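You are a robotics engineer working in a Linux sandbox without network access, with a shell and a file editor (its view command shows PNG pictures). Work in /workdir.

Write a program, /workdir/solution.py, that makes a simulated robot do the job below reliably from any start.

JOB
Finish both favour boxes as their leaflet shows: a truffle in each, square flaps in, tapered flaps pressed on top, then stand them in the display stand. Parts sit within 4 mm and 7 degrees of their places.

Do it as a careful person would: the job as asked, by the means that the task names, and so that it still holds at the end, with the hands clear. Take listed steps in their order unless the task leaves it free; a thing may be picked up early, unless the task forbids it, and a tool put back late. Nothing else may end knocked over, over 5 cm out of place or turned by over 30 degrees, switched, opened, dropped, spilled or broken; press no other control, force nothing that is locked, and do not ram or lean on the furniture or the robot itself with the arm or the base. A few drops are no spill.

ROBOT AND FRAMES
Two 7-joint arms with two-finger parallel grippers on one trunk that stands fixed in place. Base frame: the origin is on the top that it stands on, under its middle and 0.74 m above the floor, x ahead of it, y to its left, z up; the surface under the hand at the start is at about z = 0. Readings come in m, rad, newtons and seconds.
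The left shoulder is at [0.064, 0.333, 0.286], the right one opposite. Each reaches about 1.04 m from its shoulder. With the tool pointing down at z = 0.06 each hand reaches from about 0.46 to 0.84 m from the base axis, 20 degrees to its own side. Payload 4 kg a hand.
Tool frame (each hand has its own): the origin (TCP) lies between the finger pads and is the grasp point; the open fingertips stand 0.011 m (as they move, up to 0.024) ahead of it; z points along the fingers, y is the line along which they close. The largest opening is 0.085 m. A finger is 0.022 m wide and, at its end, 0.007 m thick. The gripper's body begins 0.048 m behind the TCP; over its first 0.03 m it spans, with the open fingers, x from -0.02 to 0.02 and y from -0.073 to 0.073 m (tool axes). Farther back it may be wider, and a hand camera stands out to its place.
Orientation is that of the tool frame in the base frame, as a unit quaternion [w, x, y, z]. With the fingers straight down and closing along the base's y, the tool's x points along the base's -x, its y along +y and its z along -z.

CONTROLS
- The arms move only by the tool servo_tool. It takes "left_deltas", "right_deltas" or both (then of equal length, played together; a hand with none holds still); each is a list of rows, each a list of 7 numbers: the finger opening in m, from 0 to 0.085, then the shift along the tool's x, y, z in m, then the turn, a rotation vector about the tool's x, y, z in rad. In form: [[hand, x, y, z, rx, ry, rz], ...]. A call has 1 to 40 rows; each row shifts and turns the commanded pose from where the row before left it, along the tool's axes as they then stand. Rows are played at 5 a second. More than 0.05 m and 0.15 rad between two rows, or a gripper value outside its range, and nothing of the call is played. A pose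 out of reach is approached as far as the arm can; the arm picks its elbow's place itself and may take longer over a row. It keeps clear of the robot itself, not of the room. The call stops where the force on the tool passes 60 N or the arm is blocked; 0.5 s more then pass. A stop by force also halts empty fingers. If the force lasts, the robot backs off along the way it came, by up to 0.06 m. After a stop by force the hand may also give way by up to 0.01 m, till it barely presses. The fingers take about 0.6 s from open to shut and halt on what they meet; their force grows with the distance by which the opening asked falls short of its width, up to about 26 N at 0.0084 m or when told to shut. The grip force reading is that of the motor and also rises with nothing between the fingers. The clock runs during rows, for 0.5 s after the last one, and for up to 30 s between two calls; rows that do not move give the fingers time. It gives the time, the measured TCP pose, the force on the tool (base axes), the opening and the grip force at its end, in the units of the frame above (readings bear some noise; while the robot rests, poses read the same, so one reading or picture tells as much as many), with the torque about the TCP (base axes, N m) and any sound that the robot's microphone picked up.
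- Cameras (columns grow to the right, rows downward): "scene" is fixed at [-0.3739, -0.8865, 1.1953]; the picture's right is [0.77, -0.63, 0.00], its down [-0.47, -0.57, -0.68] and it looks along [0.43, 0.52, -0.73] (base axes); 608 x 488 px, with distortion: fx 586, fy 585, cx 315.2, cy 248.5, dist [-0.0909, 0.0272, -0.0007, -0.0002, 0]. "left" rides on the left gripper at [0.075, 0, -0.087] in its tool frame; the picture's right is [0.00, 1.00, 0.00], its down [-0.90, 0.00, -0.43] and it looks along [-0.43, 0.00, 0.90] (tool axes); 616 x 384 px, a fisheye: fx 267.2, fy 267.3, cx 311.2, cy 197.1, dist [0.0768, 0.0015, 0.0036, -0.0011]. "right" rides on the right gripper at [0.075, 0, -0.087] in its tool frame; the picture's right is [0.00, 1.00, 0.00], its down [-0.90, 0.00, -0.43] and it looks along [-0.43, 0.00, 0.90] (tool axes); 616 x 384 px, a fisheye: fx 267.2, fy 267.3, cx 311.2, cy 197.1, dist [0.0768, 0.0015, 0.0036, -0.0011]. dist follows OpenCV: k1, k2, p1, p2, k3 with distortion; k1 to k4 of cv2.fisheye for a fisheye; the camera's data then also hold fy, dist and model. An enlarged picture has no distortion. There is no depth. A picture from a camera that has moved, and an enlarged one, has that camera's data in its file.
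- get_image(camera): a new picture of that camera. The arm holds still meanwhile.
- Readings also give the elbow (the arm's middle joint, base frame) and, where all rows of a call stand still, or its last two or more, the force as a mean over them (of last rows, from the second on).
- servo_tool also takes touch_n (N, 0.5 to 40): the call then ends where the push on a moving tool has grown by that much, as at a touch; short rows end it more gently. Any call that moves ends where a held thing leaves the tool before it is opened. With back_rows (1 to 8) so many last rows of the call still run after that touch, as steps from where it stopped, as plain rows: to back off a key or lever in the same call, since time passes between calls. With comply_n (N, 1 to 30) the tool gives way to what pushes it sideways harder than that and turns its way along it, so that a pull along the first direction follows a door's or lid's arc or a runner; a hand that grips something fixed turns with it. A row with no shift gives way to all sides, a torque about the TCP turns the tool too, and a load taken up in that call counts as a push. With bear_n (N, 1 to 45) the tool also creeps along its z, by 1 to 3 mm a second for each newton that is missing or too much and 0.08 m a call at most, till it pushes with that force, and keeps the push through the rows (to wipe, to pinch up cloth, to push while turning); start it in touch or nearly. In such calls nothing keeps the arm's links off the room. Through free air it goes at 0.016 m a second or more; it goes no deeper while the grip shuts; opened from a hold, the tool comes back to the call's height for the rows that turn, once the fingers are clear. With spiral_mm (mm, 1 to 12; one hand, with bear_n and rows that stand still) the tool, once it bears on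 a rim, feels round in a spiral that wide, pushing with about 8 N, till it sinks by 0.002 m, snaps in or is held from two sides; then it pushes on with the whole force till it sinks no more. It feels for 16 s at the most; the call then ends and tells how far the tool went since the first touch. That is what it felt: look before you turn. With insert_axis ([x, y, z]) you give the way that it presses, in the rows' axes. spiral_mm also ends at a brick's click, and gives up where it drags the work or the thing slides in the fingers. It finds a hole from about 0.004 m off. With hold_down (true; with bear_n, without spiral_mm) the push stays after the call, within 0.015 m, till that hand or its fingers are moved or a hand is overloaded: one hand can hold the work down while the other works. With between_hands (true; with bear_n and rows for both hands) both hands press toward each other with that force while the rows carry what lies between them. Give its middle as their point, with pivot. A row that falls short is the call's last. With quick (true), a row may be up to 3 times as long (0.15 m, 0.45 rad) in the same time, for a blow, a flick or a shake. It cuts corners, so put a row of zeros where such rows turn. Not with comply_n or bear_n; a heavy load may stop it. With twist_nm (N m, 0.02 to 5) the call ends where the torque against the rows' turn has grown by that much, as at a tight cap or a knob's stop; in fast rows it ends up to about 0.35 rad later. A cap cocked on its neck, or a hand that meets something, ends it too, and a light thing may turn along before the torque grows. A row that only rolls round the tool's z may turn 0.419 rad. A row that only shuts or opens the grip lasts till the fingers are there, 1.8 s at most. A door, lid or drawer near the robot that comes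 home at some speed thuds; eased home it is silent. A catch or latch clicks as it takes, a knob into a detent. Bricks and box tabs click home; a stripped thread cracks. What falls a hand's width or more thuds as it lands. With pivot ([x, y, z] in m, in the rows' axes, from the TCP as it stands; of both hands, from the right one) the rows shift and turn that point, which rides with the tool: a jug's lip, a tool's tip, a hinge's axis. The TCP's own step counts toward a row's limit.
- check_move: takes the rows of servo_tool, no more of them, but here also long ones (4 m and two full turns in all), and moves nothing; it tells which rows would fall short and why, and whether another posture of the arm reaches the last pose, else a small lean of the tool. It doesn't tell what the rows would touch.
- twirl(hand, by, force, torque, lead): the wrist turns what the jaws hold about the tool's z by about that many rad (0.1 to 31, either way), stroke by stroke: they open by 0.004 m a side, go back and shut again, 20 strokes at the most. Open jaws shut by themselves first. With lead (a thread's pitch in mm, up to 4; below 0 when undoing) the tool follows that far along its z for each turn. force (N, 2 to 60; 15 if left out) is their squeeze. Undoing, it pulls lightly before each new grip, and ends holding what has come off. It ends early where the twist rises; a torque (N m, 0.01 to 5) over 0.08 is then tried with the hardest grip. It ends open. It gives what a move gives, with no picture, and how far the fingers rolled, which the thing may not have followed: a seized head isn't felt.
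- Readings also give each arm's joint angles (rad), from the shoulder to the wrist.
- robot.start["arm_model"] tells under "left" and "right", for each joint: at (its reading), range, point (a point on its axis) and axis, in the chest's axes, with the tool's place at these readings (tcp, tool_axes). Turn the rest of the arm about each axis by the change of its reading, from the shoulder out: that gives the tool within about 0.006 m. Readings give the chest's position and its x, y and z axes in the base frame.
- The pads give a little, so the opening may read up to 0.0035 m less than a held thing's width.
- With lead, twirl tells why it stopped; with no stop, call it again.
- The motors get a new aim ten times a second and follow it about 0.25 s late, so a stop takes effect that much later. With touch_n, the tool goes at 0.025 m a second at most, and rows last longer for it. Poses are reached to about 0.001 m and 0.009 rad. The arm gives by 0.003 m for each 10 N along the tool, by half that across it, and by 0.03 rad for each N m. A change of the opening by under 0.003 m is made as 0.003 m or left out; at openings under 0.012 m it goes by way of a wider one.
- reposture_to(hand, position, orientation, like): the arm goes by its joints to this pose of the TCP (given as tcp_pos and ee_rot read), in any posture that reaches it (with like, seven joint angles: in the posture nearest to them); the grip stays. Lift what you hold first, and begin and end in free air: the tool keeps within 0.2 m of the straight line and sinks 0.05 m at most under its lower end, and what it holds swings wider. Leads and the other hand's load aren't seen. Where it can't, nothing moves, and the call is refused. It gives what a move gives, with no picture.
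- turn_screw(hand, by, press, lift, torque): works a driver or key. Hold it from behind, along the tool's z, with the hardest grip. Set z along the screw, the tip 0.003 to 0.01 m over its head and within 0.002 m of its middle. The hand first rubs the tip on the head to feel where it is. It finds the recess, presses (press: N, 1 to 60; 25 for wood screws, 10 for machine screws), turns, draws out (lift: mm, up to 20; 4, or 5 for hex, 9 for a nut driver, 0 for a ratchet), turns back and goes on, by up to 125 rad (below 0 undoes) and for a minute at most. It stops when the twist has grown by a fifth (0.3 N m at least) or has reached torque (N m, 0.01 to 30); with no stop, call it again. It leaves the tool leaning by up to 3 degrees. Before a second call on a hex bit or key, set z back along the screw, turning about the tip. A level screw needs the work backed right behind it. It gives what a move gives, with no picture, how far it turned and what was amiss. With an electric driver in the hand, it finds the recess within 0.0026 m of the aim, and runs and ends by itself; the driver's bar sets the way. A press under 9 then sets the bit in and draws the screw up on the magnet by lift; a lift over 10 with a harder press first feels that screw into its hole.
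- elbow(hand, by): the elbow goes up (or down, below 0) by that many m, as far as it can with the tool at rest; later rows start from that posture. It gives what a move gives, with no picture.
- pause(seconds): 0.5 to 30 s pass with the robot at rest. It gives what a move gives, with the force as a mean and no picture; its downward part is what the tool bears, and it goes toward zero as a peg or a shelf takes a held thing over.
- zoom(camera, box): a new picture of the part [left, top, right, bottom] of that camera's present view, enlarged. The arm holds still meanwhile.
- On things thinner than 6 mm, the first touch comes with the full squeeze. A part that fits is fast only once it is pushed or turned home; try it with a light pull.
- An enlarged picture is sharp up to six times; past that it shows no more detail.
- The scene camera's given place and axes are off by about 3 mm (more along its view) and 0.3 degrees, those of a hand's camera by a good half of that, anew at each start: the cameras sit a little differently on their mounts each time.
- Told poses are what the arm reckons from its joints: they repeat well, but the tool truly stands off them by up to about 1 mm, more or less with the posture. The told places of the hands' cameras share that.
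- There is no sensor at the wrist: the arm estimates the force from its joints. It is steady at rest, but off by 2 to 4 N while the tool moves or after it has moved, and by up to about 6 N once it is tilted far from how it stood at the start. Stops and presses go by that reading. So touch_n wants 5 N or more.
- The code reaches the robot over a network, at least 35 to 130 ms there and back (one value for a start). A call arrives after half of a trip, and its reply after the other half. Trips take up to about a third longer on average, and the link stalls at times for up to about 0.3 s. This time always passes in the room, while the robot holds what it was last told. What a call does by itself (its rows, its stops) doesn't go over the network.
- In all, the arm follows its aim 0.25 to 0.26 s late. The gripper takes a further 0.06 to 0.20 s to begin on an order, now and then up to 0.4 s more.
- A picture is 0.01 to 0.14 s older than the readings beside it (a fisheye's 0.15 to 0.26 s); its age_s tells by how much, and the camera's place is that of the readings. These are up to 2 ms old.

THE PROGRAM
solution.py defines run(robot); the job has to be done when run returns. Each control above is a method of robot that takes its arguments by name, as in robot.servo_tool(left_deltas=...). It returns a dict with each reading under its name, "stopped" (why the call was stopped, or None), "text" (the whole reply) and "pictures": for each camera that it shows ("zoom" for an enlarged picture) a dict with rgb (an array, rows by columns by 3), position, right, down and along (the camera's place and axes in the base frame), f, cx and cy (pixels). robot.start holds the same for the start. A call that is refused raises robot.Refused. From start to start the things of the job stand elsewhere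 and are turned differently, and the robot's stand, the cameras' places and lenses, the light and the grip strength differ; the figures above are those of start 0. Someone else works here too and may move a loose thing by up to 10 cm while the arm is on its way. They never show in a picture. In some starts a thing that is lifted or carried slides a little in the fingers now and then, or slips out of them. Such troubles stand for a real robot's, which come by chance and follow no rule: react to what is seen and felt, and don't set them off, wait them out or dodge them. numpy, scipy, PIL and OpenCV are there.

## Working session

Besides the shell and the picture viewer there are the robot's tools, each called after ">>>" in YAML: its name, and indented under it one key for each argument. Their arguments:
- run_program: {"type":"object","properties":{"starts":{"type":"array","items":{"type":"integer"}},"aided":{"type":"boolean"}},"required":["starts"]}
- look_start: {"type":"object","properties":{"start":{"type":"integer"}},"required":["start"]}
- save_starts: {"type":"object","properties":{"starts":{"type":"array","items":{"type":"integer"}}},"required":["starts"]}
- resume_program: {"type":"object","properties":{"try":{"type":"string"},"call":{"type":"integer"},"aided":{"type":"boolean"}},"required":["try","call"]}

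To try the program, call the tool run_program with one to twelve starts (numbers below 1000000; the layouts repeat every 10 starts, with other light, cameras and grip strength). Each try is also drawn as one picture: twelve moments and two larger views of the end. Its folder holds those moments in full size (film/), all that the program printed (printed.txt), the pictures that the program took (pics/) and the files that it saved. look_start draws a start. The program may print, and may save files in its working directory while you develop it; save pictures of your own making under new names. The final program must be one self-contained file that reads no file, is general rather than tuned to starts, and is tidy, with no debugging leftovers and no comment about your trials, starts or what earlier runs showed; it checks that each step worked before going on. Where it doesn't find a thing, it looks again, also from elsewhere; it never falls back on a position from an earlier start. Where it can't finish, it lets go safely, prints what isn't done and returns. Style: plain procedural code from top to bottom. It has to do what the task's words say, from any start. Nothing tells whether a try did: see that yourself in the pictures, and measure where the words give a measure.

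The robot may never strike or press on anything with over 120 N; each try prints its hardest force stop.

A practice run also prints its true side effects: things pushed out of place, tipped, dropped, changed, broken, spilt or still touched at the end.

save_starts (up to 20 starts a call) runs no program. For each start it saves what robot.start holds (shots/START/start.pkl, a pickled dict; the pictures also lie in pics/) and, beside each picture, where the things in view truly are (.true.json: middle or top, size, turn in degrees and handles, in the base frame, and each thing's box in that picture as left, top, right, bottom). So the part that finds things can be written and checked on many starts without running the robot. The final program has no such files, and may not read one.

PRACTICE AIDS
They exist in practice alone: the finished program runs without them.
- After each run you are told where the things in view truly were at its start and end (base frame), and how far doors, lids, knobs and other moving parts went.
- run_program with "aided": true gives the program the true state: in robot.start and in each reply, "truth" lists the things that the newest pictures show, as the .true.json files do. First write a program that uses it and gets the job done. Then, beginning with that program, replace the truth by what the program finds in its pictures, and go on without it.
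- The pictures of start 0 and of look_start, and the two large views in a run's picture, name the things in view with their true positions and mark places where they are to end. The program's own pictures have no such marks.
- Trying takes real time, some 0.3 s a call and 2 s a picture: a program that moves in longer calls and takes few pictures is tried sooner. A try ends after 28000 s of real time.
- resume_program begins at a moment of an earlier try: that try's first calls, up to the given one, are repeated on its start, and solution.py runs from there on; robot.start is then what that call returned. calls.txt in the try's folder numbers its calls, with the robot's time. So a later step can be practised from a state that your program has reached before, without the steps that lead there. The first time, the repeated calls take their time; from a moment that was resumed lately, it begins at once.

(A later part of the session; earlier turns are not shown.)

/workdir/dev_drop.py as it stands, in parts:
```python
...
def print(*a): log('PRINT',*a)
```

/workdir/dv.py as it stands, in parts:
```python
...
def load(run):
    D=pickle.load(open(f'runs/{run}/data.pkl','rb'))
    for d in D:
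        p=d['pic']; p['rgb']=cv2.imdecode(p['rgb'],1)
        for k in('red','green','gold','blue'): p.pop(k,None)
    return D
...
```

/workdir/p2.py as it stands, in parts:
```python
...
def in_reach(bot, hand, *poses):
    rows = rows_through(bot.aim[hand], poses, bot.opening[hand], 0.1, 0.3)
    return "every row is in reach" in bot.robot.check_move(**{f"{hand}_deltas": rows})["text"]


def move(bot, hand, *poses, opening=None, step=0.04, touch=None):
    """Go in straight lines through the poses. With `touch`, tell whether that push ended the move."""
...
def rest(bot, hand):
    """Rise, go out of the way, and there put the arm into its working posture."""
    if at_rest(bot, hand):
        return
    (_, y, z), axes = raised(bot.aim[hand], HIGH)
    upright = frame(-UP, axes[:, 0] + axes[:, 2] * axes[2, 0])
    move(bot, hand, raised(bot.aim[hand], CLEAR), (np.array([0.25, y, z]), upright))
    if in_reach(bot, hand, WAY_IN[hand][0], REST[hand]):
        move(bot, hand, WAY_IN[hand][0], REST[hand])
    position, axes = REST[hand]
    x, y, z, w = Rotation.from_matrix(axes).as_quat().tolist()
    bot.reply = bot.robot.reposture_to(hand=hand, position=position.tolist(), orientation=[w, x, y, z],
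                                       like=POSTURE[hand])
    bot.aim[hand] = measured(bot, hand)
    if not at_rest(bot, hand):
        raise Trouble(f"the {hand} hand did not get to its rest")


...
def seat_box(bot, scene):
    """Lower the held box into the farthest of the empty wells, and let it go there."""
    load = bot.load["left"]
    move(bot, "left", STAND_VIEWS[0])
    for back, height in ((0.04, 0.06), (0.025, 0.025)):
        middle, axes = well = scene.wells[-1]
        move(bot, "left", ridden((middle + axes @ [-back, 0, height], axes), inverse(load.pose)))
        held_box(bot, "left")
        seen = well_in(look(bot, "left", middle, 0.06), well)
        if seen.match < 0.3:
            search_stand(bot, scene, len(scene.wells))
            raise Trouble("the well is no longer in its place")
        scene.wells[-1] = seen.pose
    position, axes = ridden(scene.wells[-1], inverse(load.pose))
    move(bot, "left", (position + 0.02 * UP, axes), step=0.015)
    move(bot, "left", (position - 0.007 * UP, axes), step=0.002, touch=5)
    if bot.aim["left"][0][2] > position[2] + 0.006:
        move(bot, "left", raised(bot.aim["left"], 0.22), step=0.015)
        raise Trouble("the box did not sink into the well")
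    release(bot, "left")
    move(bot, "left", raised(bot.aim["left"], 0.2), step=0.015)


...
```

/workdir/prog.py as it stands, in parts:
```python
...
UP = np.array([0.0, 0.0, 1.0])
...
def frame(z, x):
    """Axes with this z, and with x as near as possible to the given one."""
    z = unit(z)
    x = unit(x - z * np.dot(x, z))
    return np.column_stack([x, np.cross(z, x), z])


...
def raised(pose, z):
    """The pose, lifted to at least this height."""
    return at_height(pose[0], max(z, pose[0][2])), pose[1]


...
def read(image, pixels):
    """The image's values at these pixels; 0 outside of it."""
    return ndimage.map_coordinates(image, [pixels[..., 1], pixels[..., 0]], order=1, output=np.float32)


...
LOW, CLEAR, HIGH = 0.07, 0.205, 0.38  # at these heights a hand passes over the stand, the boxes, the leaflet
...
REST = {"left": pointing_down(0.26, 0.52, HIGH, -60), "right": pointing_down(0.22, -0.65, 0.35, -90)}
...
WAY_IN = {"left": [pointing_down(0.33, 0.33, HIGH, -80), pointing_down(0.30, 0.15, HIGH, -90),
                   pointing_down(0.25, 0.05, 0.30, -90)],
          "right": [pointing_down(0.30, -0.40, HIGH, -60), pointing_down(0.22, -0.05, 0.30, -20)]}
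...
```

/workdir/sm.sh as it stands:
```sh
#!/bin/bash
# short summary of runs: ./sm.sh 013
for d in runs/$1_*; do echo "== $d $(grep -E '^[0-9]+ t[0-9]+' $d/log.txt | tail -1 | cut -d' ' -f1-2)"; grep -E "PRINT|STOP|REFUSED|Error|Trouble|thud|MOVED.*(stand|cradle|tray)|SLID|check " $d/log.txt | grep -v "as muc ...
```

>>> run_program:
  starts: [50,51,52,53,54,55,56,57,58,59]
  aided: true

```text
start 50: the program ran to its end; ended at 383 s after 240 calls; force stops 0; side effects: none; picture: runs/019_start50/film.png
truly, at the start (base frame, m): display stand middle [0.209, -0.188, 0.011], turned -84.0 degrees; favour box middle [0.11, 0.181, 0.07], turned -87.0 degrees; wrapped truffle middle [0.079, -0.161, 0.015], turned -96.0 degrees; favour box middle [0.116, 0.051, 0.07], turned -87.0 degrees; wrapped truffle middle [0.041, -0.249, 0.015], turned 18.0 degrees; favour box leaflet middle [0.412, 0.061, 0.133], turned -89.0 degrees; second favour box back square flap middle [0.135, 0.035, 0.143], turned to 6.0 degrees (shut 90.0, open 6.0); second favour box back tapered flap middle [0.136, 0.072, 0.143], turned to -15.0 degrees (shut 90.0, open -15.0); second favour box front tapered flap middle [0.098, 0.03, 0.144], turned to -16.0 degrees (shut 90.0, open -16.0); first favour box back square flap middle [0.129, 0.165, 0.143], turned to 6.0 degrees (shut 90.0, open 6.0); first favour box back tapered flap middle [0.131, 0.202, 0.143], turned to -15.0 degrees (shut 90.0, open -15.0); first favour box front tapered flap middle [0.093, 0.16, 0.144], turned to -16.0 degrees (shut 90.0, open -16.0); first favour box front square flap middle [0.094, 0.197, 0.144], turned to 5.0 degrees (shut 90.0, open 5.0); box cradle middle [0.112, 0.116, 0.029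], turned -87.0 degrees; folded cream t-shirt middle [0.312, -0.655, 0.031], turned -89.0 degrees; folded cream t-shirt middle [0.315, -0.651, 0.01], turned -91.0 degrees
truly, at the end (base frame, m): display stand middle [0.209, -0.188, 0.011], turned -84.0 degrees; favour box middle [0.202, -0.124, 0.073], turned 96.0 degrees; favour box middle [0.215, -0.254, 0.073], turned 96.0 degrees; wrapped truffle middle [0.211, -0.24, 0.023], turned -23.0 degrees; folded cream t-shirt middle [0.312, -0.655, 0.031], turned -89.0 degrees; folded cream t-shirt middle [0.315, -0.651, 0.01], turned -91.0 degrees
truly, parts that move: second favour box back square flap turns from 90 (shut) to 6 (open) degrees: 6 at the start, 6 to 90.2 on the way, 89.6 at the end; second favour box back tapered flap turns from 90 (shut) to -15 (open) degrees: -15 at the start, -22.1 to 89.9 on the way, 89.7 at the end; second favour box front tapered flap turns from 90 (shut) to -16 (open) degrees: -16 at the start, -16 to 90.4 on the way, 89.7 at the end; first favour box back square flap turns from 90 (shut) to 6 (open) degrees: 6 at the start, 6 to 90.1 on the way, 89.6 at the end; first favour box back tapered flap turns from 90 (shut) to -15 (open) degrees: -15 at the start, -19.5 to 90 on the way, 89.7 at the end; first favour box front tapered flap turns from 90 (shut) to -16 (open) degrees: -16 at the start, -16 to 90.4 on the way, 89.7 at the end; first favour box front square flap turns from 90 (shut) to 5 (open) degrees: 5 at the start, 5 to 91 on the way, 90.7 at the end; second favour box front square flap turns from 90 (shut) to 5 (open) degrees: 5 at the start, 5 to 91 on the way, 90.7 at the end
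Both boxes are filled, closed and standing in the stand.

start 51: the program ran to its end; ended at 412 s after 256 calls; force stops 0; side effects: none; picture: runs/019_start51/film.png
truly, at the start (base frame, m): display stand middle [0.25, -0.147, 0.011], turned -85.0 degrees; favour box middle [0.113, 0.193, 0.07], turned -88.0 degrees; wrapped truffle middle [0.07, -0.144, 0.015], turned 148.0 degrees; favour box middle [0.118, 0.063, 0.07], turned -88.0 degrees; wrapped truffle middle [0.099, -0.229, 0.015], turned 109.0 degrees; favour box leaflet middle [0.436, -0.043, 0.133], turned -91.0 degrees; second favour box back square flap middle [0.137, 0.047, 0.143], turned to 6.0 degrees (shut 90.0, open 6.0); second favour box back tapered flap middle [0.139, 0.084, 0.143], turned to -15.0 degrees (shut 90.0, open -15.0); second favour box front tapered flap middle [0.101, 0.042, 0.144], turned to -16.0 degrees (shut 90.0, open -16.0); second favour box front square flap middle [0.103, 0.079, 0.144], turned to 5.0 degrees (shut 90.0, open 5.0); folded cream t-shirt middle [0.312, -0.655, 0.031], turned -89.0 degrees; folded cream t-shirt middle [0.315, -0.651, 0.01], turned -91.0 degrees; first favour box back square flap middle [0.132, 0.177, 0.143], turned to 6.0 degrees (shut 90.0, open 6.0); first favour box back tapered flap middle [0.134, 0.214, 0.143], turned to -15.0 degrees (shut 90.0, open -15.0); first favour box front tapered flap middle [0.096, 0.172, 0.144], turned to -16.0 degrees (shut 90.0, open -16.0); first favour box front square flap middle [0.098, 0.209, 0.144], turned to 5.0 degrees (shut 90.0, open 5.0)
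truly, at the end (base frame, m): display stand middle [0.25, -0.147, 0.011], turned -85.0 degrees; favour box middle [0.244, -0.083, 0.073], turned 95.0 degrees; favour box middle [0.256, -0.213, 0.073], turned 95.0 degrees; wrapped truffle middle [0.254, -0.197, 0.023], turned -46.0 degrees; folded cream t-shirt middle [0.312, -0.655, 0.031], turned -89.0 degrees; folded cream t-shirt middle [0.315, -0.651, 0.01], turned -91.0 degrees
truly, parts that move: second favour box back square flap turns from 90 (shut) to 6 (open) degrees: 6 at the start, 6 to 90.2 on the way, 89.6 at the end; second favour box back tapered flap turns from 90 (shut) to -15 (open) degrees: -15 at the start, -15.3 to 90 on the way, 89.7 at the end; second favour box front tapered flap turns from 90 (shut) to -16 (open) degrees: -16 at the start, -16 to 90.4 on the way, 89.7 at the end; second favour box front square flap turns from 90 (shut) to 5 (open) degrees: 5 at the start, 5 to 91 on the way, 90.7 at the end; first favour box back square flap turns from 90 (shut) to 6 (open) degrees: 6 at the start, 6 to 91 on the way, 89.7 at the end; first favour box back tapered flap turns from 90 (shut) to -15 (open) degrees: -15 at the start, -18.8 to 90.4 on the way, 89.7 at the end; first favour box front tapered flap turns from 90 (shut) to -16 (open) degrees: -16 at the start, -16 to 90.4 on the way, 89.7 at the end; first favour box front square flap turns from 90 (shut) to 5 (open) degrees: 5 at the start, 5 to 91 on the way, 89.7 at the end
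Both boxes are filled, closed and standing in the stand.

start 52: the program ran to its end; ended at 387 s after 228 calls; force stops 0; side effects: none; picture: runs/019_start52/film.png
truly, at the start (base frame, m): display stand middle [0.249, -0.17, 0.011], turned -91.0 degrees; favour box middle [0.122, 0.191, 0.07], turned -94.0 degrees; wrapped truffle middle [0.117, -0.179, 0.015], turned -80.0 degrees; favour box middle [0.113, 0.061, 0.07], turned -94.0 degrees; wrapped truffle middle [0.118, -0.231, 0.015], turned -156.0 degrees; favour box leaflet middle [0.44, -0.027, 0.133], turned -89.0 degrees; second favour box back square flap middle [0.13, 0.044, 0.143], turned to 6.0 degrees (shut 90.0, open 6.0); folded cream t-shirt middle [0.312, -0.655, 0.031], turned -89.0 degrees; second favour box back tapered flap middle [0.136, 0.079, 0.143], turned to -15.0 degrees (shut 90.0, open -15.0); folded cream t-shirt middle [0.315, -0.651, 0.01], turned -91.0 degrees; second favour box front tapered flap middle [0.093, 0.042, 0.144], turned to -16.0 degrees (shut 90.0, open -16.0); second favour box front square flap middle [0.099, 0.079, 0.144], turned to 5.0 degrees (shut 90.0, open 5.0); first favour box back square flap middle [0.139, 0.173, 0.143], turned to 6.0 degrees (shut 90.0, open 6.0); first favour box back tapered flap middle [0.145, 0.209, 0.143], turned to -15.0 degrees (shut 90.0, open -15.0); first favour box front tapered flap middle [0.102, 0.172, 0.144], turned to -16.0 degrees (shut 90.0, open -16.0); first favour box front square flap middle [0.108, 0.208, 0.144], turned to 5.0 degrees (shut 90.0, open 5.0)
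truly, at the end (base frame, m): display stand middle [0.249, -0.17, 0.011], turned -91.0 degrees; favour box middle [0.251, -0.106, 0.073], turned 89.0 degrees; favour box middle [0.247, -0.235, 0.073], turned 90.0 degrees; wrapped truffle middle [0.251, -0.22, 0.023], turned 93.0 degrees; folded cream t-shirt middle [0.312, -0.655, 0.031], turned -89.0 degrees; folded cream t-shirt middle [0.315, -0.651, 0.01], turned -91.0 degrees
truly, parts that move: second favour box back square flap turns from 90 (shut) to 6 (open) degrees: 6 at the start, 6 to 90.1 on the way, 89.6 at the end; second favour box back tapered flap turns from 90 (shut) to -15 (open) degrees: -15 at the start, -15.1 to 89.7 on the way, 89.7 at the end; second favour box front tapered flap turns from 90 (shut) to -16 (open) degrees: -16 at the start, -16 to 90.4 on the way, 89.7 at the end; second favour box front square flap turns from 90 (shut) to 5 (open) degrees: 5 at the start, 5 to 91 on the way, 90.7 at the end; first favour box back square flap turns from 90 (shut) to 6 (open) degrees: 6 at the start, 6 to 90.1 on the way, 89.6 at the end; first favour box back tapered flap turns from 90 (shut) to -15 (open) degrees: -15 at the start, -15.1 to 89.9 on the way, 89.7 at the end; first favour box front tapered flap turns from 90 (shut) to -16 (open) degrees: -16 at the start, -16 to 90.3 on the way, 89.7 at the end; first favour box front square flap turns from 90 (shut) to 5 (open) degrees: 5 at the start, 5 to 91 on the way, 90.7 at the end
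Both boxes are filled, closed and standing in the stand.

start 53: the program ran to its end; ended at 358 s after 226 calls; force stops 0; side effects: none; picture: runs/019_start53/film.png
truly, at the start (base frame, m): display stand middle [0.219, -0.187, 0.011], turned -99.0 degrees; favour box middle [0.111, 0.175, 0.07], turned -90.0 degrees; wrapped truffle middle [0.069, -0.168, 0.015], turned -47.0 degrees; favour box middle [0.111, 0.045, 0.07], turned -90.0 degrees; wrapped truffle middle [0.078, -0.251, 0.015], turned 5.0 degrees; favour box leaflet middle [0.422, 0.009, 0.133], turned -91.0 degrees; folded cream t-shirt middle [0.312, -0.655, 0.031], turned -89.0 degrees; folded cream t-shirt middle [0.315, -0.651, 0.01], turned -91.0 degrees; second favour box back square flap middle [0.129, 0.029, 0.143], turned to 6.0 degrees (shut 90.0, open 6.0); second favour box back tapered flap middle [0.133, 0.065, 0.143], turned to -15.0 degrees (shut 90.0, open -15.0); second favour box front tapered flap middle [0.093, 0.025, 0.144], turned to -16.0 degrees (shut 90.0, open -16.0); second favour box front square flap middle [0.096, 0.062, 0.144], turned to 5.0 degrees (shut 90.0, open 5.0); first favour box back square flap middle [0.129, 0.159, 0.143], turned to 6.0 degrees (shut 90.0, open 6.0); first favour box back tapered flap middle [0.133, 0.195, 0.143], turned to -15.0 degrees (shut 90.0, open -15.0); first favour box front tapered flap middle [0.093, 0.155, 0.144], turned to -16.0 degrees (shut 90.0, open -16.0); first favour box front square flap middle [0.096, 0.192, 0.144], turned to 5.0 degrees (shut 90.0, open 5.0)
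truly, at the end (base frame, m): display stand middle [0.219, -0.187, 0.011], turned -99.0 degrees; favour box middle [0.228, -0.123, 0.073], turned 81.0 degrees; favour box middle [0.21, -0.252, 0.073], turned 82.0 degrees; wrapped truffle middle [0.211, -0.238, 0.023], turned 16.0 degrees; folded cream t-shirt middle [0.312, -0.655, 0.031], turned -89.0 degrees; folded cream t-shirt middle [0.315, -0.651, 0.01], turned -91.0 degrees
truly, parts that move: second favour box back square flap turns from 90 (shut) to 6 (open) degrees: 6 at the start, 6 to 90.1 on the way, 89.6 at the end; second favour box back tapered flap turns from 90 (shut) to -15 (open) degrees: -15 at the start, -15.5 to 90.1 on the way, 89.7 at the end; second favour box front tapered flap turns from 90 (shut) to -16 (open) degrees: -16 at the start, -16 to 90.4 on the way, 89.7 at the end; second favour box front square flap turns from 90 (shut) to 5 (open) degrees: 5 at the start, 5 to 91 on the way, 90.7 at the end; first favour box back square flap turns from 90 (shut) to 6 (open) degrees: 6 at the start, 6 to 90.2 on the way, 89.6 at the end; first favour box back tapered flap turns from 90 (shut) to -15 (open) degrees: -15 at the start, -15.4 to 89.9 on the way, 89.7 at the end; first favour box front tapered flap turns from 90 (shut) to -16 (open) degrees: -16 at the start, -16 to 90.4 on the way, 89.7 at the end; first favour box front square flap turns from 90 (shut) to 5 (open) degrees: 5 at the start, 5 to 91 on the way, 90.7 at the end
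Both boxes are filled, closed and standing in the stand.

start 54: the program ran to its end; ended at 328 s after 208 calls; force stops 0; side effects: none; picture: runs/019_start54/film.png
truly, at the start (base frame, m): display stand middle [0.247, -0.251, 0.011], turned -83.0 degrees; favour box middle [0.152, 0.176, 0.07], turned -93.0 degrees; wrapped truffle middle [0.031, -0.179, 0.015], turned 20.0 degrees; favour box middle [0.146, 0.046, 0.07], turned -93.0 degrees; wrapped truffle middle [0.114, -0.265, 0.011], turned -160.0 degrees; favour box leaflet middle [0.444, -0.047, 0.133], turned -94.0 degrees; second favour box back square flap middle [0.164, 0.029, 0.143], turned to 6.0 degrees (shut 90.0, open 6.0); second favour box back tapered flap middle [0.169, 0.065, 0.143], turned to -15.0 degrees (shut 90.0, open -15.0); second favour box front tapered flap middle [0.127, 0.027, 0.144], turned to -16.0 degrees (shut 90.0, open -16.0); second favour box front square flap middle [0.132, 0.063, 0.144], turned to 5.0 degrees (shut 90.0, open 5.0); folded cream t-shirt middle [0.312, -0.655, 0.031], turned -89.0 degrees; first favour box back square flap middle [0.17, 0.159, 0.143], turned to 6.0 degrees (shut 90.0, open 6.0); folded cream t-shirt middle [0.315, -0.651, 0.01], turned -91.0 degrees; first favour box front tapered flap middle [0.133, 0.157, 0.144], turned to -16.0 degrees (shut 90.0, open -16.0); first favour box back tapered flap middle [0.175, 0.195, 0.143], turned to -15.0 degrees (shut 90.0, open -15.0); first favour box front square flap middle [0.138, 0.193, 0.144], turned to 5.0 degrees (shut 90.0, open 5.0)
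truly, at the end (base frame, m): display stand middle [0.247, -0.251, 0.011], turned -83.0 degrees; favour box middle [0.152, 0.176, 0.07], turned -92.0 degrees; wrapped truffle middle [0.251, -0.298, 0.024], turned 144.0 degrees; favour box middle [0.254, -0.315, 0.073], turned 97.0 degrees; second favour box back square flap middle [0.261, -0.306, 0.012], turned to 90.7 degrees (shut 90.0, open 6.0); folded cream t-shirt middle [0.312, -0.655, 0.031], turned -89.0 degrees; second favour box front square flap middle [0.247, -0.324, 0.012], turned to 89.6 degrees (shut 90.0, open 5.0); second favour box front tapered flap middle [0.244, -0.308, 0.011], turned to 89.7 degrees (shut 90.0, open -16.0); second favour box back tapered flap middle [0.264, -0.323, 0.011], turned to 89.7 degrees (shut 90.0, open -15.0); folded cream t-shirt middle [0.315, -0.651, 0.01], turned -91.0 degrees; truffle tray middle [0.052, -0.197, 0.006], turned -85.0 degrees; favour box leaflet middle [0.444, -0.047, 0.133], turned -94.0 degrees
truly, parts that move: second favour box back square flap turns from 90 (shut) to 6 (open) degrees: 6 at the start, 6 to 91 on the way, 90.7 at the end; second favour box back tapered flap turns from 90 (shut) to -15 (open) degrees: -15 at the start, -19.7 to 90.4 on the way, 89.7 at the end; second favour box front tapered flap turns from 90 (shut) to -16 (open) degrees: -16 at the start, -16 to 90.2 on the way, 89.7 at the end; second favour box front square flap turns from 90 (shut) to 5 (open) degrees: 5 at the start, 5 to 90.1 on the way, 89.6 at the end; first favour box back square flap turns from 90 (shut) to 6 (open) degrees: 6 at the start, 6 to 90.1 on the way, 89.6 at the end; first favour box front tapered flap turns from 90 (shut) to -16 (open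) degrees: -16 at the start, -16 to 90.4 on the way, 89.6 at the end; first favour box back tapered flap turns from 90 (shut) to -15 (open) degrees: -15 at the start, -22.6 to 89.6 on the way, 89.6 at the end; first favour box front square flap turns from 90 (shut) to 5 (open) degrees: 5 at the start, 5 to 91 on the way, 90.7 at the end
Trying again: the held thing slipped out of the fingers.
Trying again: the left hand stopped short (out of reach).
Trying again: the left hand stopped short (out of reach).
Trying again: the left hand stopped short (out of reach).
Stopping: the left hand stopped short (out of reach). Not done: standing the boxes.
The left hand stays where it is: the left hand stopped short (out of reach).

start 55: the program ran to its end; ended at 361 s after 225 calls; force stops 0; side effects: none; picture: runs/019_start55/film.png
truly, at the start (base frame, m): display stand middle [0.226, -0.173, 0.011], turned -92.0 degrees; favour box middle [0.111, 0.175, 0.07], turned -90.0 degrees; wrapped truffle middle [0.104, -0.164, 0.015], turned -60.0 degrees; favour box middle [0.111, 0.045, 0.07], turned -90.0 degrees; wrapped truffle middle [0.094, -0.222, 0.015], turned -20.0 degrees; favour box leaflet middle [0.442, 0.014, 0.133], turned -95.0 degrees; folded cream t-shirt middle [0.312, -0.655, 0.031], turned -89.0 degrees; second favour box back square flap middle [0.129, 0.029, 0.143], turned to 6.0 degrees (shut 90.0, open 6.0); folded cream t-shirt middle [0.315, -0.651, 0.01], turned -91.0 degrees; second favour box back tapered flap middle [0.133, 0.065, 0.143], turned to -15.0 degrees (shut 90.0, open -15.0); second favour box front square flap middle [0.097, 0.062, 0.144], turned to 5.0 degrees (shut 90.0, open 5.0); first favour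 box back square flap middle [0.129, 0.159, 0.143], turned to 6.0 degrees (shut 90.0, open 6.0); first favour box back tapered flap middle [0.133, 0.195, 0.143], turned to -15.0 degrees (shut 90.0, open -15.0); first favour box front tapered flap middle [0.093, 0.155, 0.144], turned to -16.0 degrees (shut 90.0, open -16.0); first favour box front square flap middle [0.097, 0.192, 0.144], turned to 5.0 degrees (shut 90.0, open 5.0); box cradle middle [0.11, 0.11, 0.029], turned -90.0 degrees
truly, at the end (base frame, m): display stand middle [0.226, -0.173, 0.011], turned -92.0 degrees; favour box middle [0.229, -0.109, 0.073], turned 87.0 degrees; favour box middle [0.223, -0.238, 0.073], turned 88.0 degrees; wrapped truffle middle [0.223, -0.223, 0.023], turned 34.0 degrees; folded cream t-shirt middle [0.312, -0.655, 0.031], turned -89.0 degrees; folded cream t-shirt middle [0.315, -0.651, 0.01], turned -91.0 degrees
truly, parts that move: second favour box back square flap turns from 90 (shut) to 6 (open) degrees: 6 at the start, 6 to 90.1 on the way, 89.6 at the end; second favour box back tapered flap turns from 90 (shut) to -15 (open) degrees: -15 at the start, -15.2 to 90 on the way, 89.7 at the end; second favour box front square flap turns from 90 (shut) to 5 (open) degrees: 5 at the start, 5 to 91 on the way, 90.7 at the end; first favour box back square flap turns from 90 (shut) to 6 (open) degrees: 6 at the start, 6 to 91 on the way, 90.7 at the end; first favour box back tapered flap turns from 90 (shut) to -15 (open) degrees: -15 at the start, -15.7 to 90.3 on the way, 89.7 at the end; first favour box front tapered flap turns from 90 (shut) to -16 (open) degrees: -16 at the start, -16 to 90.1 on the way, 89.7 at the end; first favour box front square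 flap turns from 90 (shut) to 5 (open) degrees: 5 at the start, 5 to 90 on the way, 89.6 at the end; second favour box front tapered flap turns from 90 (shut) to -16 (open) degrees: -16 at the start, -16 to 90.4 on the way, 89.7 at the end
Both boxes are filled, closed and standing in the stand.

start 56: the program ran to its end; ended at 316 s after 188 calls; force stops 0; side effects: none; picture: runs/019_start56/film.png
truly, at the start (base frame, m): display stand middle [0.211, -0.264, 0.011], turned 86.0 degrees; favour box middle [0.152, 0.177, 0.07], turned -93.0 degrees; wrapped truffle middle [0.045, -0.166, 0.015], turned -62.0 degrees; favour box middle [0.144, 0.047, 0.07], turned -93.0 degrees; wrapped truffle middle [0.057, -0.224, 0.015], turned 151.0 degrees; favour box leaflet middle [0.418, -0.022, 0.133], turned -82.0 degrees; second favour box back square flap middle [0.162, 0.029, 0.143], turned to 6.0 degrees (shut 90.0, open 6.0); second favour box back tapered flap middle [0.167, 0.065, 0.143], turned to -15.0 degrees (shut 90.0, open -15.0); second favour box front tapered flap middle [0.125, 0.028, 0.144], turned to -16.0 degrees (shut 90.0, open -16.0); second favour box front square flap middle [0.131, 0.064, 0.144], turned to 5.0 degrees (shut 90.0, open 5.0); first favour box back square flap middle [0.169, 0.159, 0.143], turned to 6.0 degrees (shut 90.0, open 6.0); first favour box back tapered flap middle [0.175, 0.195, 0.143], turned to -15.0 degrees (shut 90.0, open -15.0); first favour box front tapered flap middle [0.133, 0.158, 0.144], turned to -16.0 degrees (shut 90.0, open -16.0); folded cream t-shirt middle [0.312, -0.655, 0.031], turned -89.0 degrees; first favour box front square flap middle [0.138, 0.194, 0.144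], turned to 5.0 degrees (shut 90.0, open 5.0); folded cream t-shirt middle [0.315, -0.651, 0.01], turned -91.0 degrees
truly, at the end (base frame, m): display stand middle [0.211, -0.264, 0.011], turned 86.0 degrees; favour box middle [0.15, 0.176, 0.07], turned -94.0 degrees; favour box middle [0.206, -0.33, 0.073], turned 86.0 degrees; wrapped truffle middle [0.207, -0.325, 0.024], turned -88.0 degrees; second favour box back square flap middle [0.215, -0.322, 0.012], turned to 89.6 degrees (shut 90.0, open 6.0); second favour box back tapered flap middle [0.214, -0.339, 0.011], turned to 89.7 degrees (shut 90.0, open -15.0); second favour box front square flap middle [0.197, -0.337, 0.012], turned to 90.6 degrees (shut 90.0, open 5.0); second favour box front tapered flap middle [0.198, -0.32, 0.011], turned to 89.7 degrees (shut 90.0, open -16.0); folded cream t-shirt middle [0.312, -0.655, 0.031], turned -89.0 degrees; folded cream t-shirt middle [0.315, -0.651, 0.01], turned -91.0 degrees; truffle tray middle [0.039, -0.195, 0.006], turned -102.0 degrees; favour box leaflet middle [0.418, -0.022, 0.133], turned -82.0 degrees
truly, parts that move: second favour box back square flap turns from 90 (shut) to 6 (open) degrees: 6 at the start, 6 to 90.2 on the way, 89.6 at the end; second favour box back tapered flap turns from 90 (shut) to -15 (open) degrees: -15 at the start, -15 to 90.1 on the way, 89.7 at the end; second favour box front tapered flap turns from 90 (shut) to -16 (open) degrees: -16 at the start, -16.4 to 90.4 on the way, 89.7 at the end; second favour box front square flap turns from 90 (shut) to 5 (open) degrees: 5 at the start, 5 to 91 on the way, 90.6 at the end; first favour box back square flap turns from 90 (shut) to 6 (open) degrees: 6 at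 the start, 6 to 91 on the way, 90.8 at the end; first favour box back tapered flap turns from 90 (shut) to -15 (open) degrees: -15 at the start, -16.9 to 90.3 on the way, 89.6 at the end; first favour box front tapered flap turns from 90 (shut) to -16 (open) degrees: -16 at the start, -17.2 to 90 on the way, 89.6 at the end; first favour box front square flap turns from 90 (shut) to 5 (open) degrees: 5 at the start, 5 to 90.1 on the way, 89.6 at the end
Trying again: the left hand stopped short (out of reach).
Trying again: the left hand stopped short (out of reach).
Trying again: the left hand stopped short (out of reach).
Stopping: the left hand stopped short (out of reach). Not done: standing the boxes.
The left hand stays where it is: the left hand stopped short (out of reach).

start 57: the program ran to its end; ended at 383 s after 238 calls; force stops 0; side effects: none; picture: runs/019_start57/film.png
truly, at the start (base frame, m): display stand middle [0.206, -0.187, 0.011], turned -90.0 degrees; favour box middle [0.107, 0.173, 0.07], turned -87.0 degrees; wrapped truffle middle [0.094, -0.166, 0.015], turned -50.0 degrees; favour box middle [0.114, 0.043, 0.07], turned -87.0 degrees; wrapped truffle middle [0.094, -0.225, 0.015], turned -10.0 degrees; favour box leaflet middle [0.426, 0.004, 0.133], turned -84.0 degrees; second favour box back square flap middle [0.133, 0.028, 0.143], turned to 6.0 degrees (shut 90.0, open 6.0); second favour box back tapered flap middle [0.135, 0.064, 0.143], turned to -15.0 degrees (shut 90.0, open -15.0); folded cream t-shirt middle [0.312, -0.655, 0.031], turned -89.0 degrees; folded cream t-shirt middle [0.315, -0.651, 0.01], turned -91.0 degrees; second favour box front tapered flap middle [0.097, 0.022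, 0.144], turned to -16.0 degrees (shut 90.0, open -16.0); second favour box front square flap middle [0.098, 0.058, 0.144], turned to 5.0 degrees (shut 90.0, open 5.0); first favour box back square flap middle [0.126, 0.157, 0.143], turned to 6.0 degrees (shut 90.0, open 6.0); first favour box back tapered flap middle [0.127, 0.194, 0.143], turned to -15.0 degrees (shut 90.0, open -15.0); first favour box front tapered flap middle [0.09, 0.152, 0.144], turned to -16.0 degrees (shut 90.0, open -16.0); first favour box front square flap middle [0.091, 0.188, 0.144], turned to 5.0 degrees (shut 90.0, open 5.0)
truly, at the end (base frame, m): display stand middle [0.206, -0.187, 0.011], turned -90.0 degrees; favour box middle [0.206, -0.123, 0.073], turned 89.0 degrees; favour box middle [0.205, -0.253, 0.073], turned 89.0 degrees; wrapped truffle middle [0.207, -0.235, 0.023], turned 24.0 degrees; folded cream t-shirt middle [0.312, -0.655, 0.031], turned -89.0 degrees; folded cream t-shirt middle [0.315, -0.651, 0.01], turned -91.0 degrees
truly, parts that move: second favour box back square flap turns from 90 (shut) to 6 (open) degrees: 6 at the start, 6 to 90.1 on the way, 89.6 at the end; second favour box back tapered flap turns from 90 (shut) to -15 (open) degrees: -15 at the start, -15.2 to 90 on the way, 89.7 at the end; second favour box front tapered flap turns from 90 (shut) to -16 (open) degrees: -16 at the start, -16 to 90.4 on the way, 89.7 at the end; second favour box front square flap turns from 90 (shut) to 5 (open) degrees: 5 at the start, 5 to 91 on the way, 90.7 at the end; first favour box back square flap turns from 90 (shut) to 6 (open) degrees: 6 at the start, 6 to 90.1 on the way, 89.6 at the end; first favour box back tapered flap turns from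 90 (shut) to -15 (open) degrees: -15 at the start, -17 to 90 on the way, 89.7 at the end; first favour box front tapered flap turns from 90 (shut) to -16 (open) degrees: -16 at the start, -16 to 90.3 on the way, 89.7 at the end; first favour box front square flap turns from 90 (shut) to 5 (open) degrees: 5 at the start, 5 to 91 on the way, 90.7 at the end
Both boxes are filled, closed and standing in the stand.

start 58: the program ran to its end; ended at 350 s after 225 calls; force stops 0; side effects: none; picture: runs/019_start58/film.png
truly, at the start (base frame, m): display stand middle [0.231, -0.163, 0.011], turned -95.0 degrees; favour box middle [0.11, 0.176, 0.07], turned -90.0 degrees; wrapped truffle middle [0.098, -0.157, 0.015], turned 17.0 degrees; favour box middle [0.11, 0.046, 0.07], turned -90.0 degrees; wrapped truffle middle [0.096, -0.225, 0.015], turned 0.0 degrees; favour box leaflet middle [0.431, -0.036, 0.133], turned -89.0 degrees; folded cream t-shirt middle [0.312, -0.655, 0.031], turned -89.0 degrees; folded cream t-shirt middle [0.315, -0.651, 0.01], turned -91.0 degrees; second favour box back square flap middle [0.128, 0.03, 0.143], turned to 6.0 degrees (shut 90.0, open 6.0); second favour box back tapered flap middle [0.132, 0.066, 0.143], turned to -15.0 degrees (shut 90.0, open -15.0); second favour box front tapered flap middle [0.092, 0.026, 0.144], turned to -16.0 degrees (shut 90.0, open -16.0); second favour box front square flap middle [0.095, 0.063, 0.144], turned to 5.0 degrees (shut 90.0, open 5.0); first favour box back square flap middle [0.128, 0.16, 0.143], turned to 6.0 degrees (shut 90.0, open 6.0); first favour box back tapered flap middle [0.131, 0.196, 0.143], turned to -15.0 degrees (shut 90.0, open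 -15.0); first favour box front tapered flap middle [0.092, 0.156, 0.144], turned to -16.0 degrees (shut 90.0, open -16.0); first favour box front square flap middle [0.095, 0.193, 0.144], turned to 5.0 degrees (shut 90.0, open 5.0)
truly, at the end (base frame, m): display stand middle [0.231, -0.163, 0.011], turned -95.0 degrees; favour box middle [0.237, -0.098, 0.073], turned 85.0 degrees; favour box middle [0.226, -0.227, 0.073], turned 85.0 degrees; wrapped truffle middle [0.227, -0.212, 0.023], turned 57.0 degrees; folded cream t-shirt middle [0.312, -0.655, 0.031], turned -89.0 degrees; folded cream t-shirt middle [0.315, -0.651, 0.01], turned -91.0 degrees
truly, parts that move: second favour box back square flap turns from 90 (shut) to 6 (open) degrees: 6 at the start, 6 to 90.2 on the way, 89.6 at the end; second favour box back tapered flap turns from 90 (shut) to -15 (open) degrees: -15 at the start, -15 to 89.7 on the way, 89.7 at the end; second favour box front tapered flap turns from 90 (shut) to -16 (open) degrees: -16 at the start, -16 to 90.4 on the way, 89.7 at the end; second favour box front square flap turns from 90 (shut) to 5 (open) degrees: 5 at the start, 5 to 91 on the way, 90.7 at the end; first favour box back square flap turns from 90 (shut) to 6 (open) degrees: 6 at the start, 6 to 90.1 on the way, 89.6 at the end; first favour box back tapered flap turns from 90 (shut) to -15 (open) degrees: -15 at the start, -15 to 90 on the way, 89.7 at the end; first favour box front tapered flap turns from 90 (shut) to -16 (open) degrees: -16 at the start, -16 to 90.3 on the way, 89.7 at the end; first favour box front square flap turns from 90 (shut) to 5 (open) degrees: 5 at the start, 5 to 91 on the way, 90.7 at the end
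Both boxes are filled, closed and standing in the stand.

start 59: the program ran to its end; ended at 361 s after 226 calls; force stops 0; side effects: none; picture: runs/019_start59/film.png
truly, at the start (base frame, m): display stand middle [0.246, -0.179, 0.011], turned -92.0 degrees; favour box middle [0.129, 0.186, 0.07], turned -90.0 degrees; wrapped truffle middle [0.118, -0.178, 0.015], turned -169.0 degrees; favour box middle [0.129, 0.056, 0.07], turned -90.0 degrees; wrapped truffle middle [0.09, -0.229, 0.015], turned -13.0 degrees; favour box leaflet middle [0.436, -0.039, 0.133], turned -93.0 degrees; second favour box back square flap middle [0.147, 0.039, 0.143], turned to 6.0 degrees (shut 90.0, open 6.0); second favour box back tapered flap middle [0.151, 0.076, 0.143], turned to -15.0 degrees (shut 90.0, open -15.0); second favour box front tapered flap middle [0.111, 0.036, 0.144], turned to -16.0 degrees (shut 90.0, open -16.0); second favour box front square flap middle [0.114, 0.072, 0.144], turned to 5.0 degrees (shut 90.0, open 5.0); folded cream t-shirt middle [0.312, -0.655, 0.031], turned -89.0 degrees; folded cream t-shirt middle [0.315, -0.651, 0.01], turned -91.0 degrees; first favour box back square flap middle [0.147, 0.169, 0.143], turned to 6.0 degrees (shut 90.0, open 6.0); first favour box back tapered flap middle [0.151, 0.206, 0.143], turned to -15.0 degrees (shut 90.0, open -15.0); first favour box front tapered flap middle [0.111, 0.166, 0.144], turned to -16.0 degrees (shut 90.0, open -16.0); first favour box front square flap middle [0.114, 0.202, 0.144], turned to 5.0 degrees (shut 90.0, open 5.0)
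truly, at the end (base frame, m): display stand middle [0.246, -0.179, 0.011], turned -92.0 degrees; favour box middle [0.249, -0.114, 0.073], turned 88.0 degrees; favour box middle [0.244, -0.243, 0.073], turned 87.0 degrees; wrapped truffle middle [0.246, -0.229, 0.023], turned 82.0 degrees; folded cream t-shirt middle [0.312, -0.655, 0.031], turned -89.0 degrees; folded cream t-shirt middle [0.315, -0.651, 0.01], turned -91.0 degrees
truly, parts that move: second favour box back square flap turns from 90 (shut) to 6 (open) degrees: 6 at the start, 6 to 90.2 on the way, 89.6 at the end; second favour box back tapered flap turns from 90 (shut) to -15 (open) degrees: -15 at the start, -15 to 90 on the way, 89.7 at the end; second favour box front tapered flap turns from 90 (shut) to -16 (open) degrees: -16 at the start, -16 to 90.4 on the way, 89.7 at the end; second favour box front square flap turns from 90 (shut) to 5 (open) degrees: 5 at the start, 5 to 91 on the way, 90.7 at the end; first favour box back square flap turns from 90 (shut) to 6 (open) degrees: 6 at the start, 6 to 91 on the way, 90.7 at the end; first favour box back tapered flap turns from 90 (shut) to -15 (open) degrees: -15 at the start, -15.3 to 90.3 on the way, 89.7 at the end; first favour box front tapered flap turns from 90 (shut) to -16 (open) degrees: -16 at the start, -16 to 90.2 on the way, 89.7 at the end; first favour box front square flap turns from 90 (shut) to 5 (open) degrees: 5 at the start, 5 to 90.1 on the way, 89.6 at the end
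Both boxes are filled, closed and standing in the stand.
```

```bash
cd /workdir && ./sm.sh 019
```

```text
== runs/019_start50 240 t383
== runs/019_start51 256 t412
55 check left hand would fall short: row 3 (row 3: joint 4 at its end (1 is at the shoulder); short
60 check left hand would fall short: row 2 (row 2: joint 4 at its end (1 is at the shoulder); short
== runs/019_start52 228 t387
41 check left hand would fall short: row 3 (row 3: joint 4 at its end (1 is at the shoulder); short
46 check left hand would fall short: row 2 (row 2: joint 4 at its end (1 is at the shoulder); short
 held SLID 32 left [-4.2 1.3 7.1] [-0.1 1.1 0.2] match 0.91 err base [-0.9 1.5 -8.9] mouth [-1.1 0.6 -8.9] roll 0.5 [90.7, 89.6, 89.6, 89.6]
 held SLID 34 left [-4.3 1.3 7.5] [-0.2 1.1 0.1] match 0.91 err base [-1.2 1.4 -9.1] mouth [-0.1 0.3 -9.1] roll -1.2 [90.7, 89.6, 89.6, 89.6]
 held SLID 41 left [-1.3 0.9 5.4] [-0. 0. 0.2] match 0.90 err base [-1. 2.5 -6.3] mouth [-0.3 1.6 -6.3] roll -1.1 [90.7, 89.6, 89.6, 89.6]
 held SLID 43 left [-0.8 1. 5.4] [ 0.1 -0. 0.3] match 0.91 err base [-1.1 1.9 -5.9] mouth [-0.7 1.1 -5.9] roll -0.1 [90.7, 89.6, 89.6, 89.6]
== runs/019_start53 226 t358
 held SLID 32 left [-4.6 0.9 6.3] [-0.4 1.4 0.2] match 0.84 err base [-0.9 3. -7.9] mouth [-0. 1.7 -7.9] roll -0.9 [90.7, 89.6, 89.6, 89.6]
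 held SLID 34 left [-4.4 1.5 6.2] [-0.8 1.4 -0.2] match 0.90 err base [-0.8 2.7 -8. ] mouth [ 0.6 1.1 -8. ] roll -1.2 [90.7, 89.6, 89.6, 89.6]
== runs/019_start54 208 t328
39 t72 l [269.4 143.2 69. ] F [-2.4 0.2 0.2] w19.6 g0 [ 0.3 0.5 -0.5 2.4 0.6 0.4 -0.5] stopped in row 39 (left hand): the held thing left the tool; the commanded pose is 
PRINT Trying again: the held thing slipped out of the fingers.
PRINT Trying again: the left hand stopped short (out of reach).
PRINT Trying again: the left hand stopped short (out of reach).
PRINT Trying again: the left hand stopped short (out of reach).
PRINT Stopping: the left hand stopped short (out of reach). Not done: standing the boxes.
PRINT The left hand stays where it is: the left hand stopped short (out of reach).
== runs/019_start55 225 t361
== runs/019_start56 188 t316
59 check left hand would fall short: row 4 (row 4: the arm would meet the robot's body; short by 0.
PRINT Trying again: the left hand stopped short (out of reach).
PRINT Trying again: the left hand stopped short (out of reach).
PRINT Trying again: the left hand stopped short (out of reach).
PRINT Stopping: the left hand stopped short (out of reach). Not done: standing the boxes.
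PRINT The left hand stays where it is: the left hand stopped short (out of reach).
== runs/019_start57 238 t383
== runs/019_start58 225 t350
== runs/019_start59 226 t360
 held SLID 32 left [-6.8 1.7 9.6] [-0.5 0.5 0.1] match 0.96 err base [-0.8 -1.5 1.5] mouth [-0.9 -2.1 1.5] roll -0.3 [90.7, 89.6, 89.6, 89.6]
 held SLID 34 left [-6.2 1.4 9.7] [-0.5 0.4 0. ] match 0.96 err base [-1.1 -2.1 1.9] mouth [-1.4 -2.1 1.9] roll 0.2 [90.7, 89.6, 89.6, 89.6]
```

```bash
cd /workdir && tail -16 runs/019_start54/log.txt | sed 's/  */ /g; s/head pan, tilt: \[[^]]*\]//' | cut -c1-260 | head -9; grep -A4 -m1 check_seated runs/015_start46/log.txt | sed 's/  */ /g; s/head pan, tilt: \[[^]]*\]//' | cut -c1-200; grep -B3 -A12 "left the tool" runs/019_start54/log.txt | sed 's/  */ /g; s/head pan, tilt: \[[^]]*\]//' | cut -c1-160
```

```text
 MOVED favour box [0.255, -0.315, 0.093] 97.0 -> [0.254, -0.315, 0.073] 97.0 0
199 t317 l [ 253.9 -308.8 140.9] F [-2.1 1.2 -1. ] w1.2 g31 [ 0.9 0.8 -0.6 1.3 0.5 0.7 -0.1] stopped in row 15 (left hand): the force on the tool changed by as much as was asked; the commanded pose now lies on the row's line, as far along as the tool got STOP 
200 t319 l [ 253.9 -308.8 140.9] F [-2.1 1. -1.9] w30.0 g0 [ 0.9 0.8 -0.6 1.3 0.5 0.7 -0.1]
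201 t320 l [ 253.4 -309. 199.7] F [-4. -1.2 -2.5] w30.0 g0 [ 0.9 0.8 -0.6 1.3 0.5 0.9 -0.1]
202 t322 l [ 253.4 -308.9 199.6] F [-4.1 -1.2 -2.5] w30.0 g0 [ 0.9 0.8 -0.6 1.3 0.5 0.9 -0.1]
 fit 42 check_seated 0.95 [ 255. -313.9 10.7] -83.8 err base [ 1.2 1.3 -1. ] mouth [ 1.4 1.4 -1. ] roll -0.5 [89.6, 90.7, 89.7, 89.7]
204 t324 l [ 249.8 -309.3 338.9] F [-2.4 -0.1 -1.8] w30.0 g0 [ 1.3 1. -0.2 0. 0.2 2. 0.2] left hand out of reach, approached as far as the arm can: row 5 (row 5: joint 4 at its end (1 is at the shoulder); short by 0.006 m and 0.017 rad)
PRINT Trying again: the left hand stopped short (out of reach).
205 t325 l [ 250.2 -307.5 340. ] F [-3.2 -0.6 -0.5] w30.0 g0 [ 1.3 1. -0.2 0.1 0.2 1.9 0.2] left hand out of reach, approached as far as the arm can: row 2 (row 2: joint 4 at its end (1 is at the shoulder); short by 0.02 m and 0.035 rad)
 fit 36 check_seated 0.95 [ 206. -329.4 8.9] -95.0 err base [ 0.2 0.1 -2.8] mouth [ 0.4 -0.2 -2.8] roll -1.7 [90.7, 89.6, 89.7, 89.7]
175 t275 l [ 249.7 -325.1 380.1] F [2.7 1.3 1.4] w30.0 g0 [ 1. 0.8 -0.7 0.7 0.4 1.4 0.2]
177 t280 l [259.6 519.7 381.3] F [2. 0.5 0. ] w30.0 g0 [-0.7 -0.1 0.1 1.7 0. 1.5 1.8]
178 t281 l [260.3 520.2 379.7] F [ 2.5 1.1 -0.5] w30.0 g0 [-0.7 -0.1 0.1 1.7 0. 1.5 1.8]
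180 t287 r [153.7 177.5 201.1] F [-1.3 -1.2 1.1] w85.2 g0 [ 1. 0.7 -0.6 1.4 0.4 1.2 -2.5]
37 t64 l [ 36.6 -177.3 31.6] F [-2.6 0.8 -1.1] w24.0 g18 [ 1.1 1. -0.9 1.6 0.9 1. 0.6]
 pinch depth 7.0
 MOVED wrapped truffle [0.031, -0.179, 0.015] 19.0 -> [0.276, 0.182, 0.011] 84.0 0
39 t72 l [269.4 143.2 69. ] F [-2.4 0.2 0.2] w19.6 g0 [ 0.3 0.5 -0.5 2.4 0.6 0.4 -0.5] stopped in row 39 (left hand): the held thing left the tool; the commande
PRINT Trying again: the held thing slipped out of the fingers.
41 t78 l [230. 176.2 204.4] F [-1.5 -0.2 -1.7] w35.6 g0 [-0.2 -0. -0.9 2.3 -0. 0.9 2.3]
 box 10 open 1.00 471 [154.7 176.2 131.4] [ 5. 5. -16.8 -13.5] err base [1.2 0.2 0.4] mouth [1.7 0.3 0.4] roll -0.2 [5.0, 6.0, -16.0, -15.0]
44 t82 l [ 129.8 -129.5 220. ] F [-3.8 -2.1 0.6] w35.6 g0 [ 1.1 0.5 -0.4 1.6 0.2 1.1 -0. ]
 truffles 11 [[115.0, -264.0, 11.0]] true [[0.276, 0.182, 0.011], [0.114, -0.265, 0.011]]
47 t88 l [ 177.9 -264.3 109.5] F [-2.9 -1. -0.3] w35.6 g0 [ 1. 1.1 -0.2 0.9 -0.4 1.5 -1.1]
48 t90 l [ 155.7 -264.2 76.7] F [-4.1 0. -0.5] w35.6 g0 [ 1.1 1.1 -0.2 0.9 -0.4 1.4 -1. ]
50 t93 l [ 134.6 -264.2 47.4] F [-4.3 2.8 -2. ] w35.6 g0 [ 1.1 1.1 -0.2 1. -0.4 1.3 -1. ]
52 t95 l [ 121.8 -265. 27.3] F [-3.4 0.7 -2.1] w35.6 g0 [ 1.1 1.2 -0.2 1. -0.4 1.2 -1. ]
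53 t96 l [ 121.8 -265.1 27.5] F [-3.2 0.7 -1.8] w24.8 g22 [ 1.1 1.2 -0.2 1. -0.4 1.2 -1. ]
 pinch depth 7.0
55 t105 l [269.7 176.2 69.6] F [-0.6 -1.9 -1.3] w24.8 g22 [ 0.5 0.4 -0.2 2.4 0.2 0.3 -0. ]
```

```bash
cd /workdir && python3 - <<'P'
s=open('p2.py').read()
def rep(a,b):
    global s
    assert s.count(a)==1,(s.count(a),a)
    s=s.replace(a,b)
rep('''    upright = frame(-UP, axes[:, 0] + axes[:, 2] * axes[2, 0])
    move(bot, hand, raised(bot.aim[hand], CLEAR), (np.array([0.25, y, z]), upright))
    if in_reach(bot, hand, WAY_IN[hand][0], REST[hand]):
        move(bot, hand, WAY_IN[hand][0], REST[hand])
''','''    y = np.clip(y, bot.shoulder[hand][1] - 0.4, bot.shoulder[hand][1] + 0.4)
    upright = np.array([0.25, y, z]), frame(-UP, axes[:, 0] + axes[:, 2] * axes[2, 0])
    route = [raised(bot.aim[hand], CLEAR), upright, WAY_IN[hand][0], REST[hand]]
    while len(route) > 1 and not in_reach(bot, hand, *route):
        route.pop()
    move(bot, hand, *route)
''')
rep('''    move(bot, "left", (position - 0.007 * UP, axes), step=0.002, touch=5)
    if bot.aim["left"][0][2] > position[2] + 0.006:''','''    move(bot, "left", (position - 0.012 * UP, axes), step=0.002, touch=5)
    if bot.aim["left"][0][2] > position[2] + 0.009:''')
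open('p2.py','w').write(s)
P
python3 - <<'P'
import pickle,numpy as np,glob,re
from scipy.spatial.transform import Rotation as R
for i in range(20):
    s=pickle.load(open(f'/workdir/shots/{i}/start.pkl','rb'))
    o=[]
    for h in('left','right'):
        w,x,y,z=s[h+'_ee_rot'];M=R.from_quat([x,y,z,w]).as_matrix()
        o.append(f"{np.round(s[h+'_tcp_pos'],2)} {np.degrees(np.arctan2(M[1,0],M[0,0])):.0f} {M[2,2]:.2f}")
    if i<10: print(i,*o)
P
cd /workdir; grep -h -E "held.* left" runs/01[459]*/log.txt | grep -v "\-9[0-9]\.\|-10[0-9]\." | sed 's/.*err base \[//; s/\].*//' | awk '{print $3}' | sort -n | tr '\n' ' '; echo; grep -h -B1 -A1 "w1\.[0-9].*as much as was asked" runs/019*/log.txt | grep " t[0-9]* l" | sed 's/  */ /g' | cut -c1-80 | head -12
```

```text
0 [ 0.37 -0.08  0.35] 180 -1.00 [ 0.42 -0.61  0.28] 180 -1.00
1 [ 0.38 -0.01  0.32] -180 -1.00 [ 0.4  -0.47  0.35] -180 -1.00
2 [ 0.38 -0.03  0.31] -180 -1.00 [ 0.38 -0.39  0.31] 180 -1.00
3 [ 0.37 -0.06  0.25] 180 -1.00 [ 0.4  -0.53  0.33] 180 -1.00
4 [ 0.38 -0.02  0.29] 180 -1.00 [ 0.39 -0.46  0.34] -180 -1.00
5 [ 0.38 -0.    0.34] 180 -1.00 [ 0.36 -0.46  0.34] 180 -1.00
6 [ 0.38 -0.02  0.29] -180 -1.00 [ 0.42 -0.55  0.3 ] -180 -1.00
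7 [ 0.37 -0.07  0.35] -180 -1.00 [ 0.4  -0.6   0.35] 180 -1.00
8 [ 0.37 -0.05  0.25] 180 -1.00 [ 0.39 -0.49  0.31] 180 -1.00
9 [ 0.38 -0.03  0.24] 180 -1.00 [ 0.39 -0.53  0.3 ] -180 -1.00
-11. -10.7 -9.1 -8.9 -8. -7.9 -6.3 -5.9 -5.8 -5.7 -5.6 -4.7 -3.3 -3. -2.8 -2.8 -2.8 -2.8 -2.7 -2.7 -2.6 -2.6 -2.6 -2.5 -2.5 -2.4 -2.4 -2.4 -2.3 -2.3 -2.3 -2.2 -2.2 -2.1 -2.1 -2.1 -2. -2. -2. -1.9 -1.9 -1.9 -1.9 -1.9 -1.7 -1.7 -1.6 -1.6 -1.5 -1.4 -1.4 -1.4 -1.4 -1.3 -1.3 -1.3 -1.2 -1.2 -1.1 -1.1 -1.1 -0.9 -0.9 -0.9 -0.7 -0.5 -0.5 -0.5 -0.5 -0.5 -0.4 -0.4 -0.4 -0.3 -0.2 -0.2 -0.2 -0.1 again: again: l l l 0.1 0.1 0.1 0.3 0.7 1.2 1.2 1.5 1.8 1.9 1.9 2.9 2.9 3. 3.4 
192 t298 l [ 214.2 -249.6 141.8] F [1.9 0.4 2. ] w1.3 g29 [ 0.9 0.7 -0.6 1.6 0.6
193 t299 l [ 214.3 -249.6 141.7] F [1.6 0. 1.2] w30.0 g0 [ 0.9 0.7 -0.6 1.6 0.6 
232 t369 l [ 200.6 -120.1 142.5] F [0.7 0.6 2.2] w1.3 g29 [ 0.7 0.5 -0.6 2. 0.6 
233 t371 l [ 200.6 -120.1 142.5] F [0.8 0.7 1.3] w30.0 g0 [ 0.7 0.5 -0.6 2. 0.6 
208 t326 l [ 256.4 -207.6 141.9] F [-0.6 0.1 1.3] w1.4 g32 [ 0.7 0.7 -0.6 1.7 0.
209 t328 l [ 257.3 -206.9 141.7] F [ 0.1 -0.4 0.8] w29.9 g0 [ 0.7 0.7 -0.6 1.7 0
248 t398 l [244.9 -76.2 142.7] F [ 0. -2. 1.3] w1.4 g32 [ 0.5 0.5 -0.7 2.1 0.4 0
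249 t400 l [244.9 -76.2 142.6] F [ 0. -1.9 0.4] w29.9 g0 [ 0.5 0.5 -0.7 2.1 0.4 
220 t373 l [ 250.5 -100.9 141.9] F [1.2 0.3 2.4] w1.1 g32 [ 0.5 0.5 -0.7 2. 0.5 
221 t374 l [ 250.5 -100.9 141.8] F [1.2 0.3 1.6] w30.0 g0 [ 0.5 0.5 -0.7 2. 0.5 
218 t345 l [ 229.6 -118.1 142.9] F [ 0.5 -0.3 6.4] w1.1 g37 [ 0.5 0.6 -0.8 1.9 0
219 t347 l [ 229.6 -118.1 142.9] F [ 0.5 -0.4 5.7] w30.0 g0 [ 0.5 0.6 -0.8 1.9 0
```

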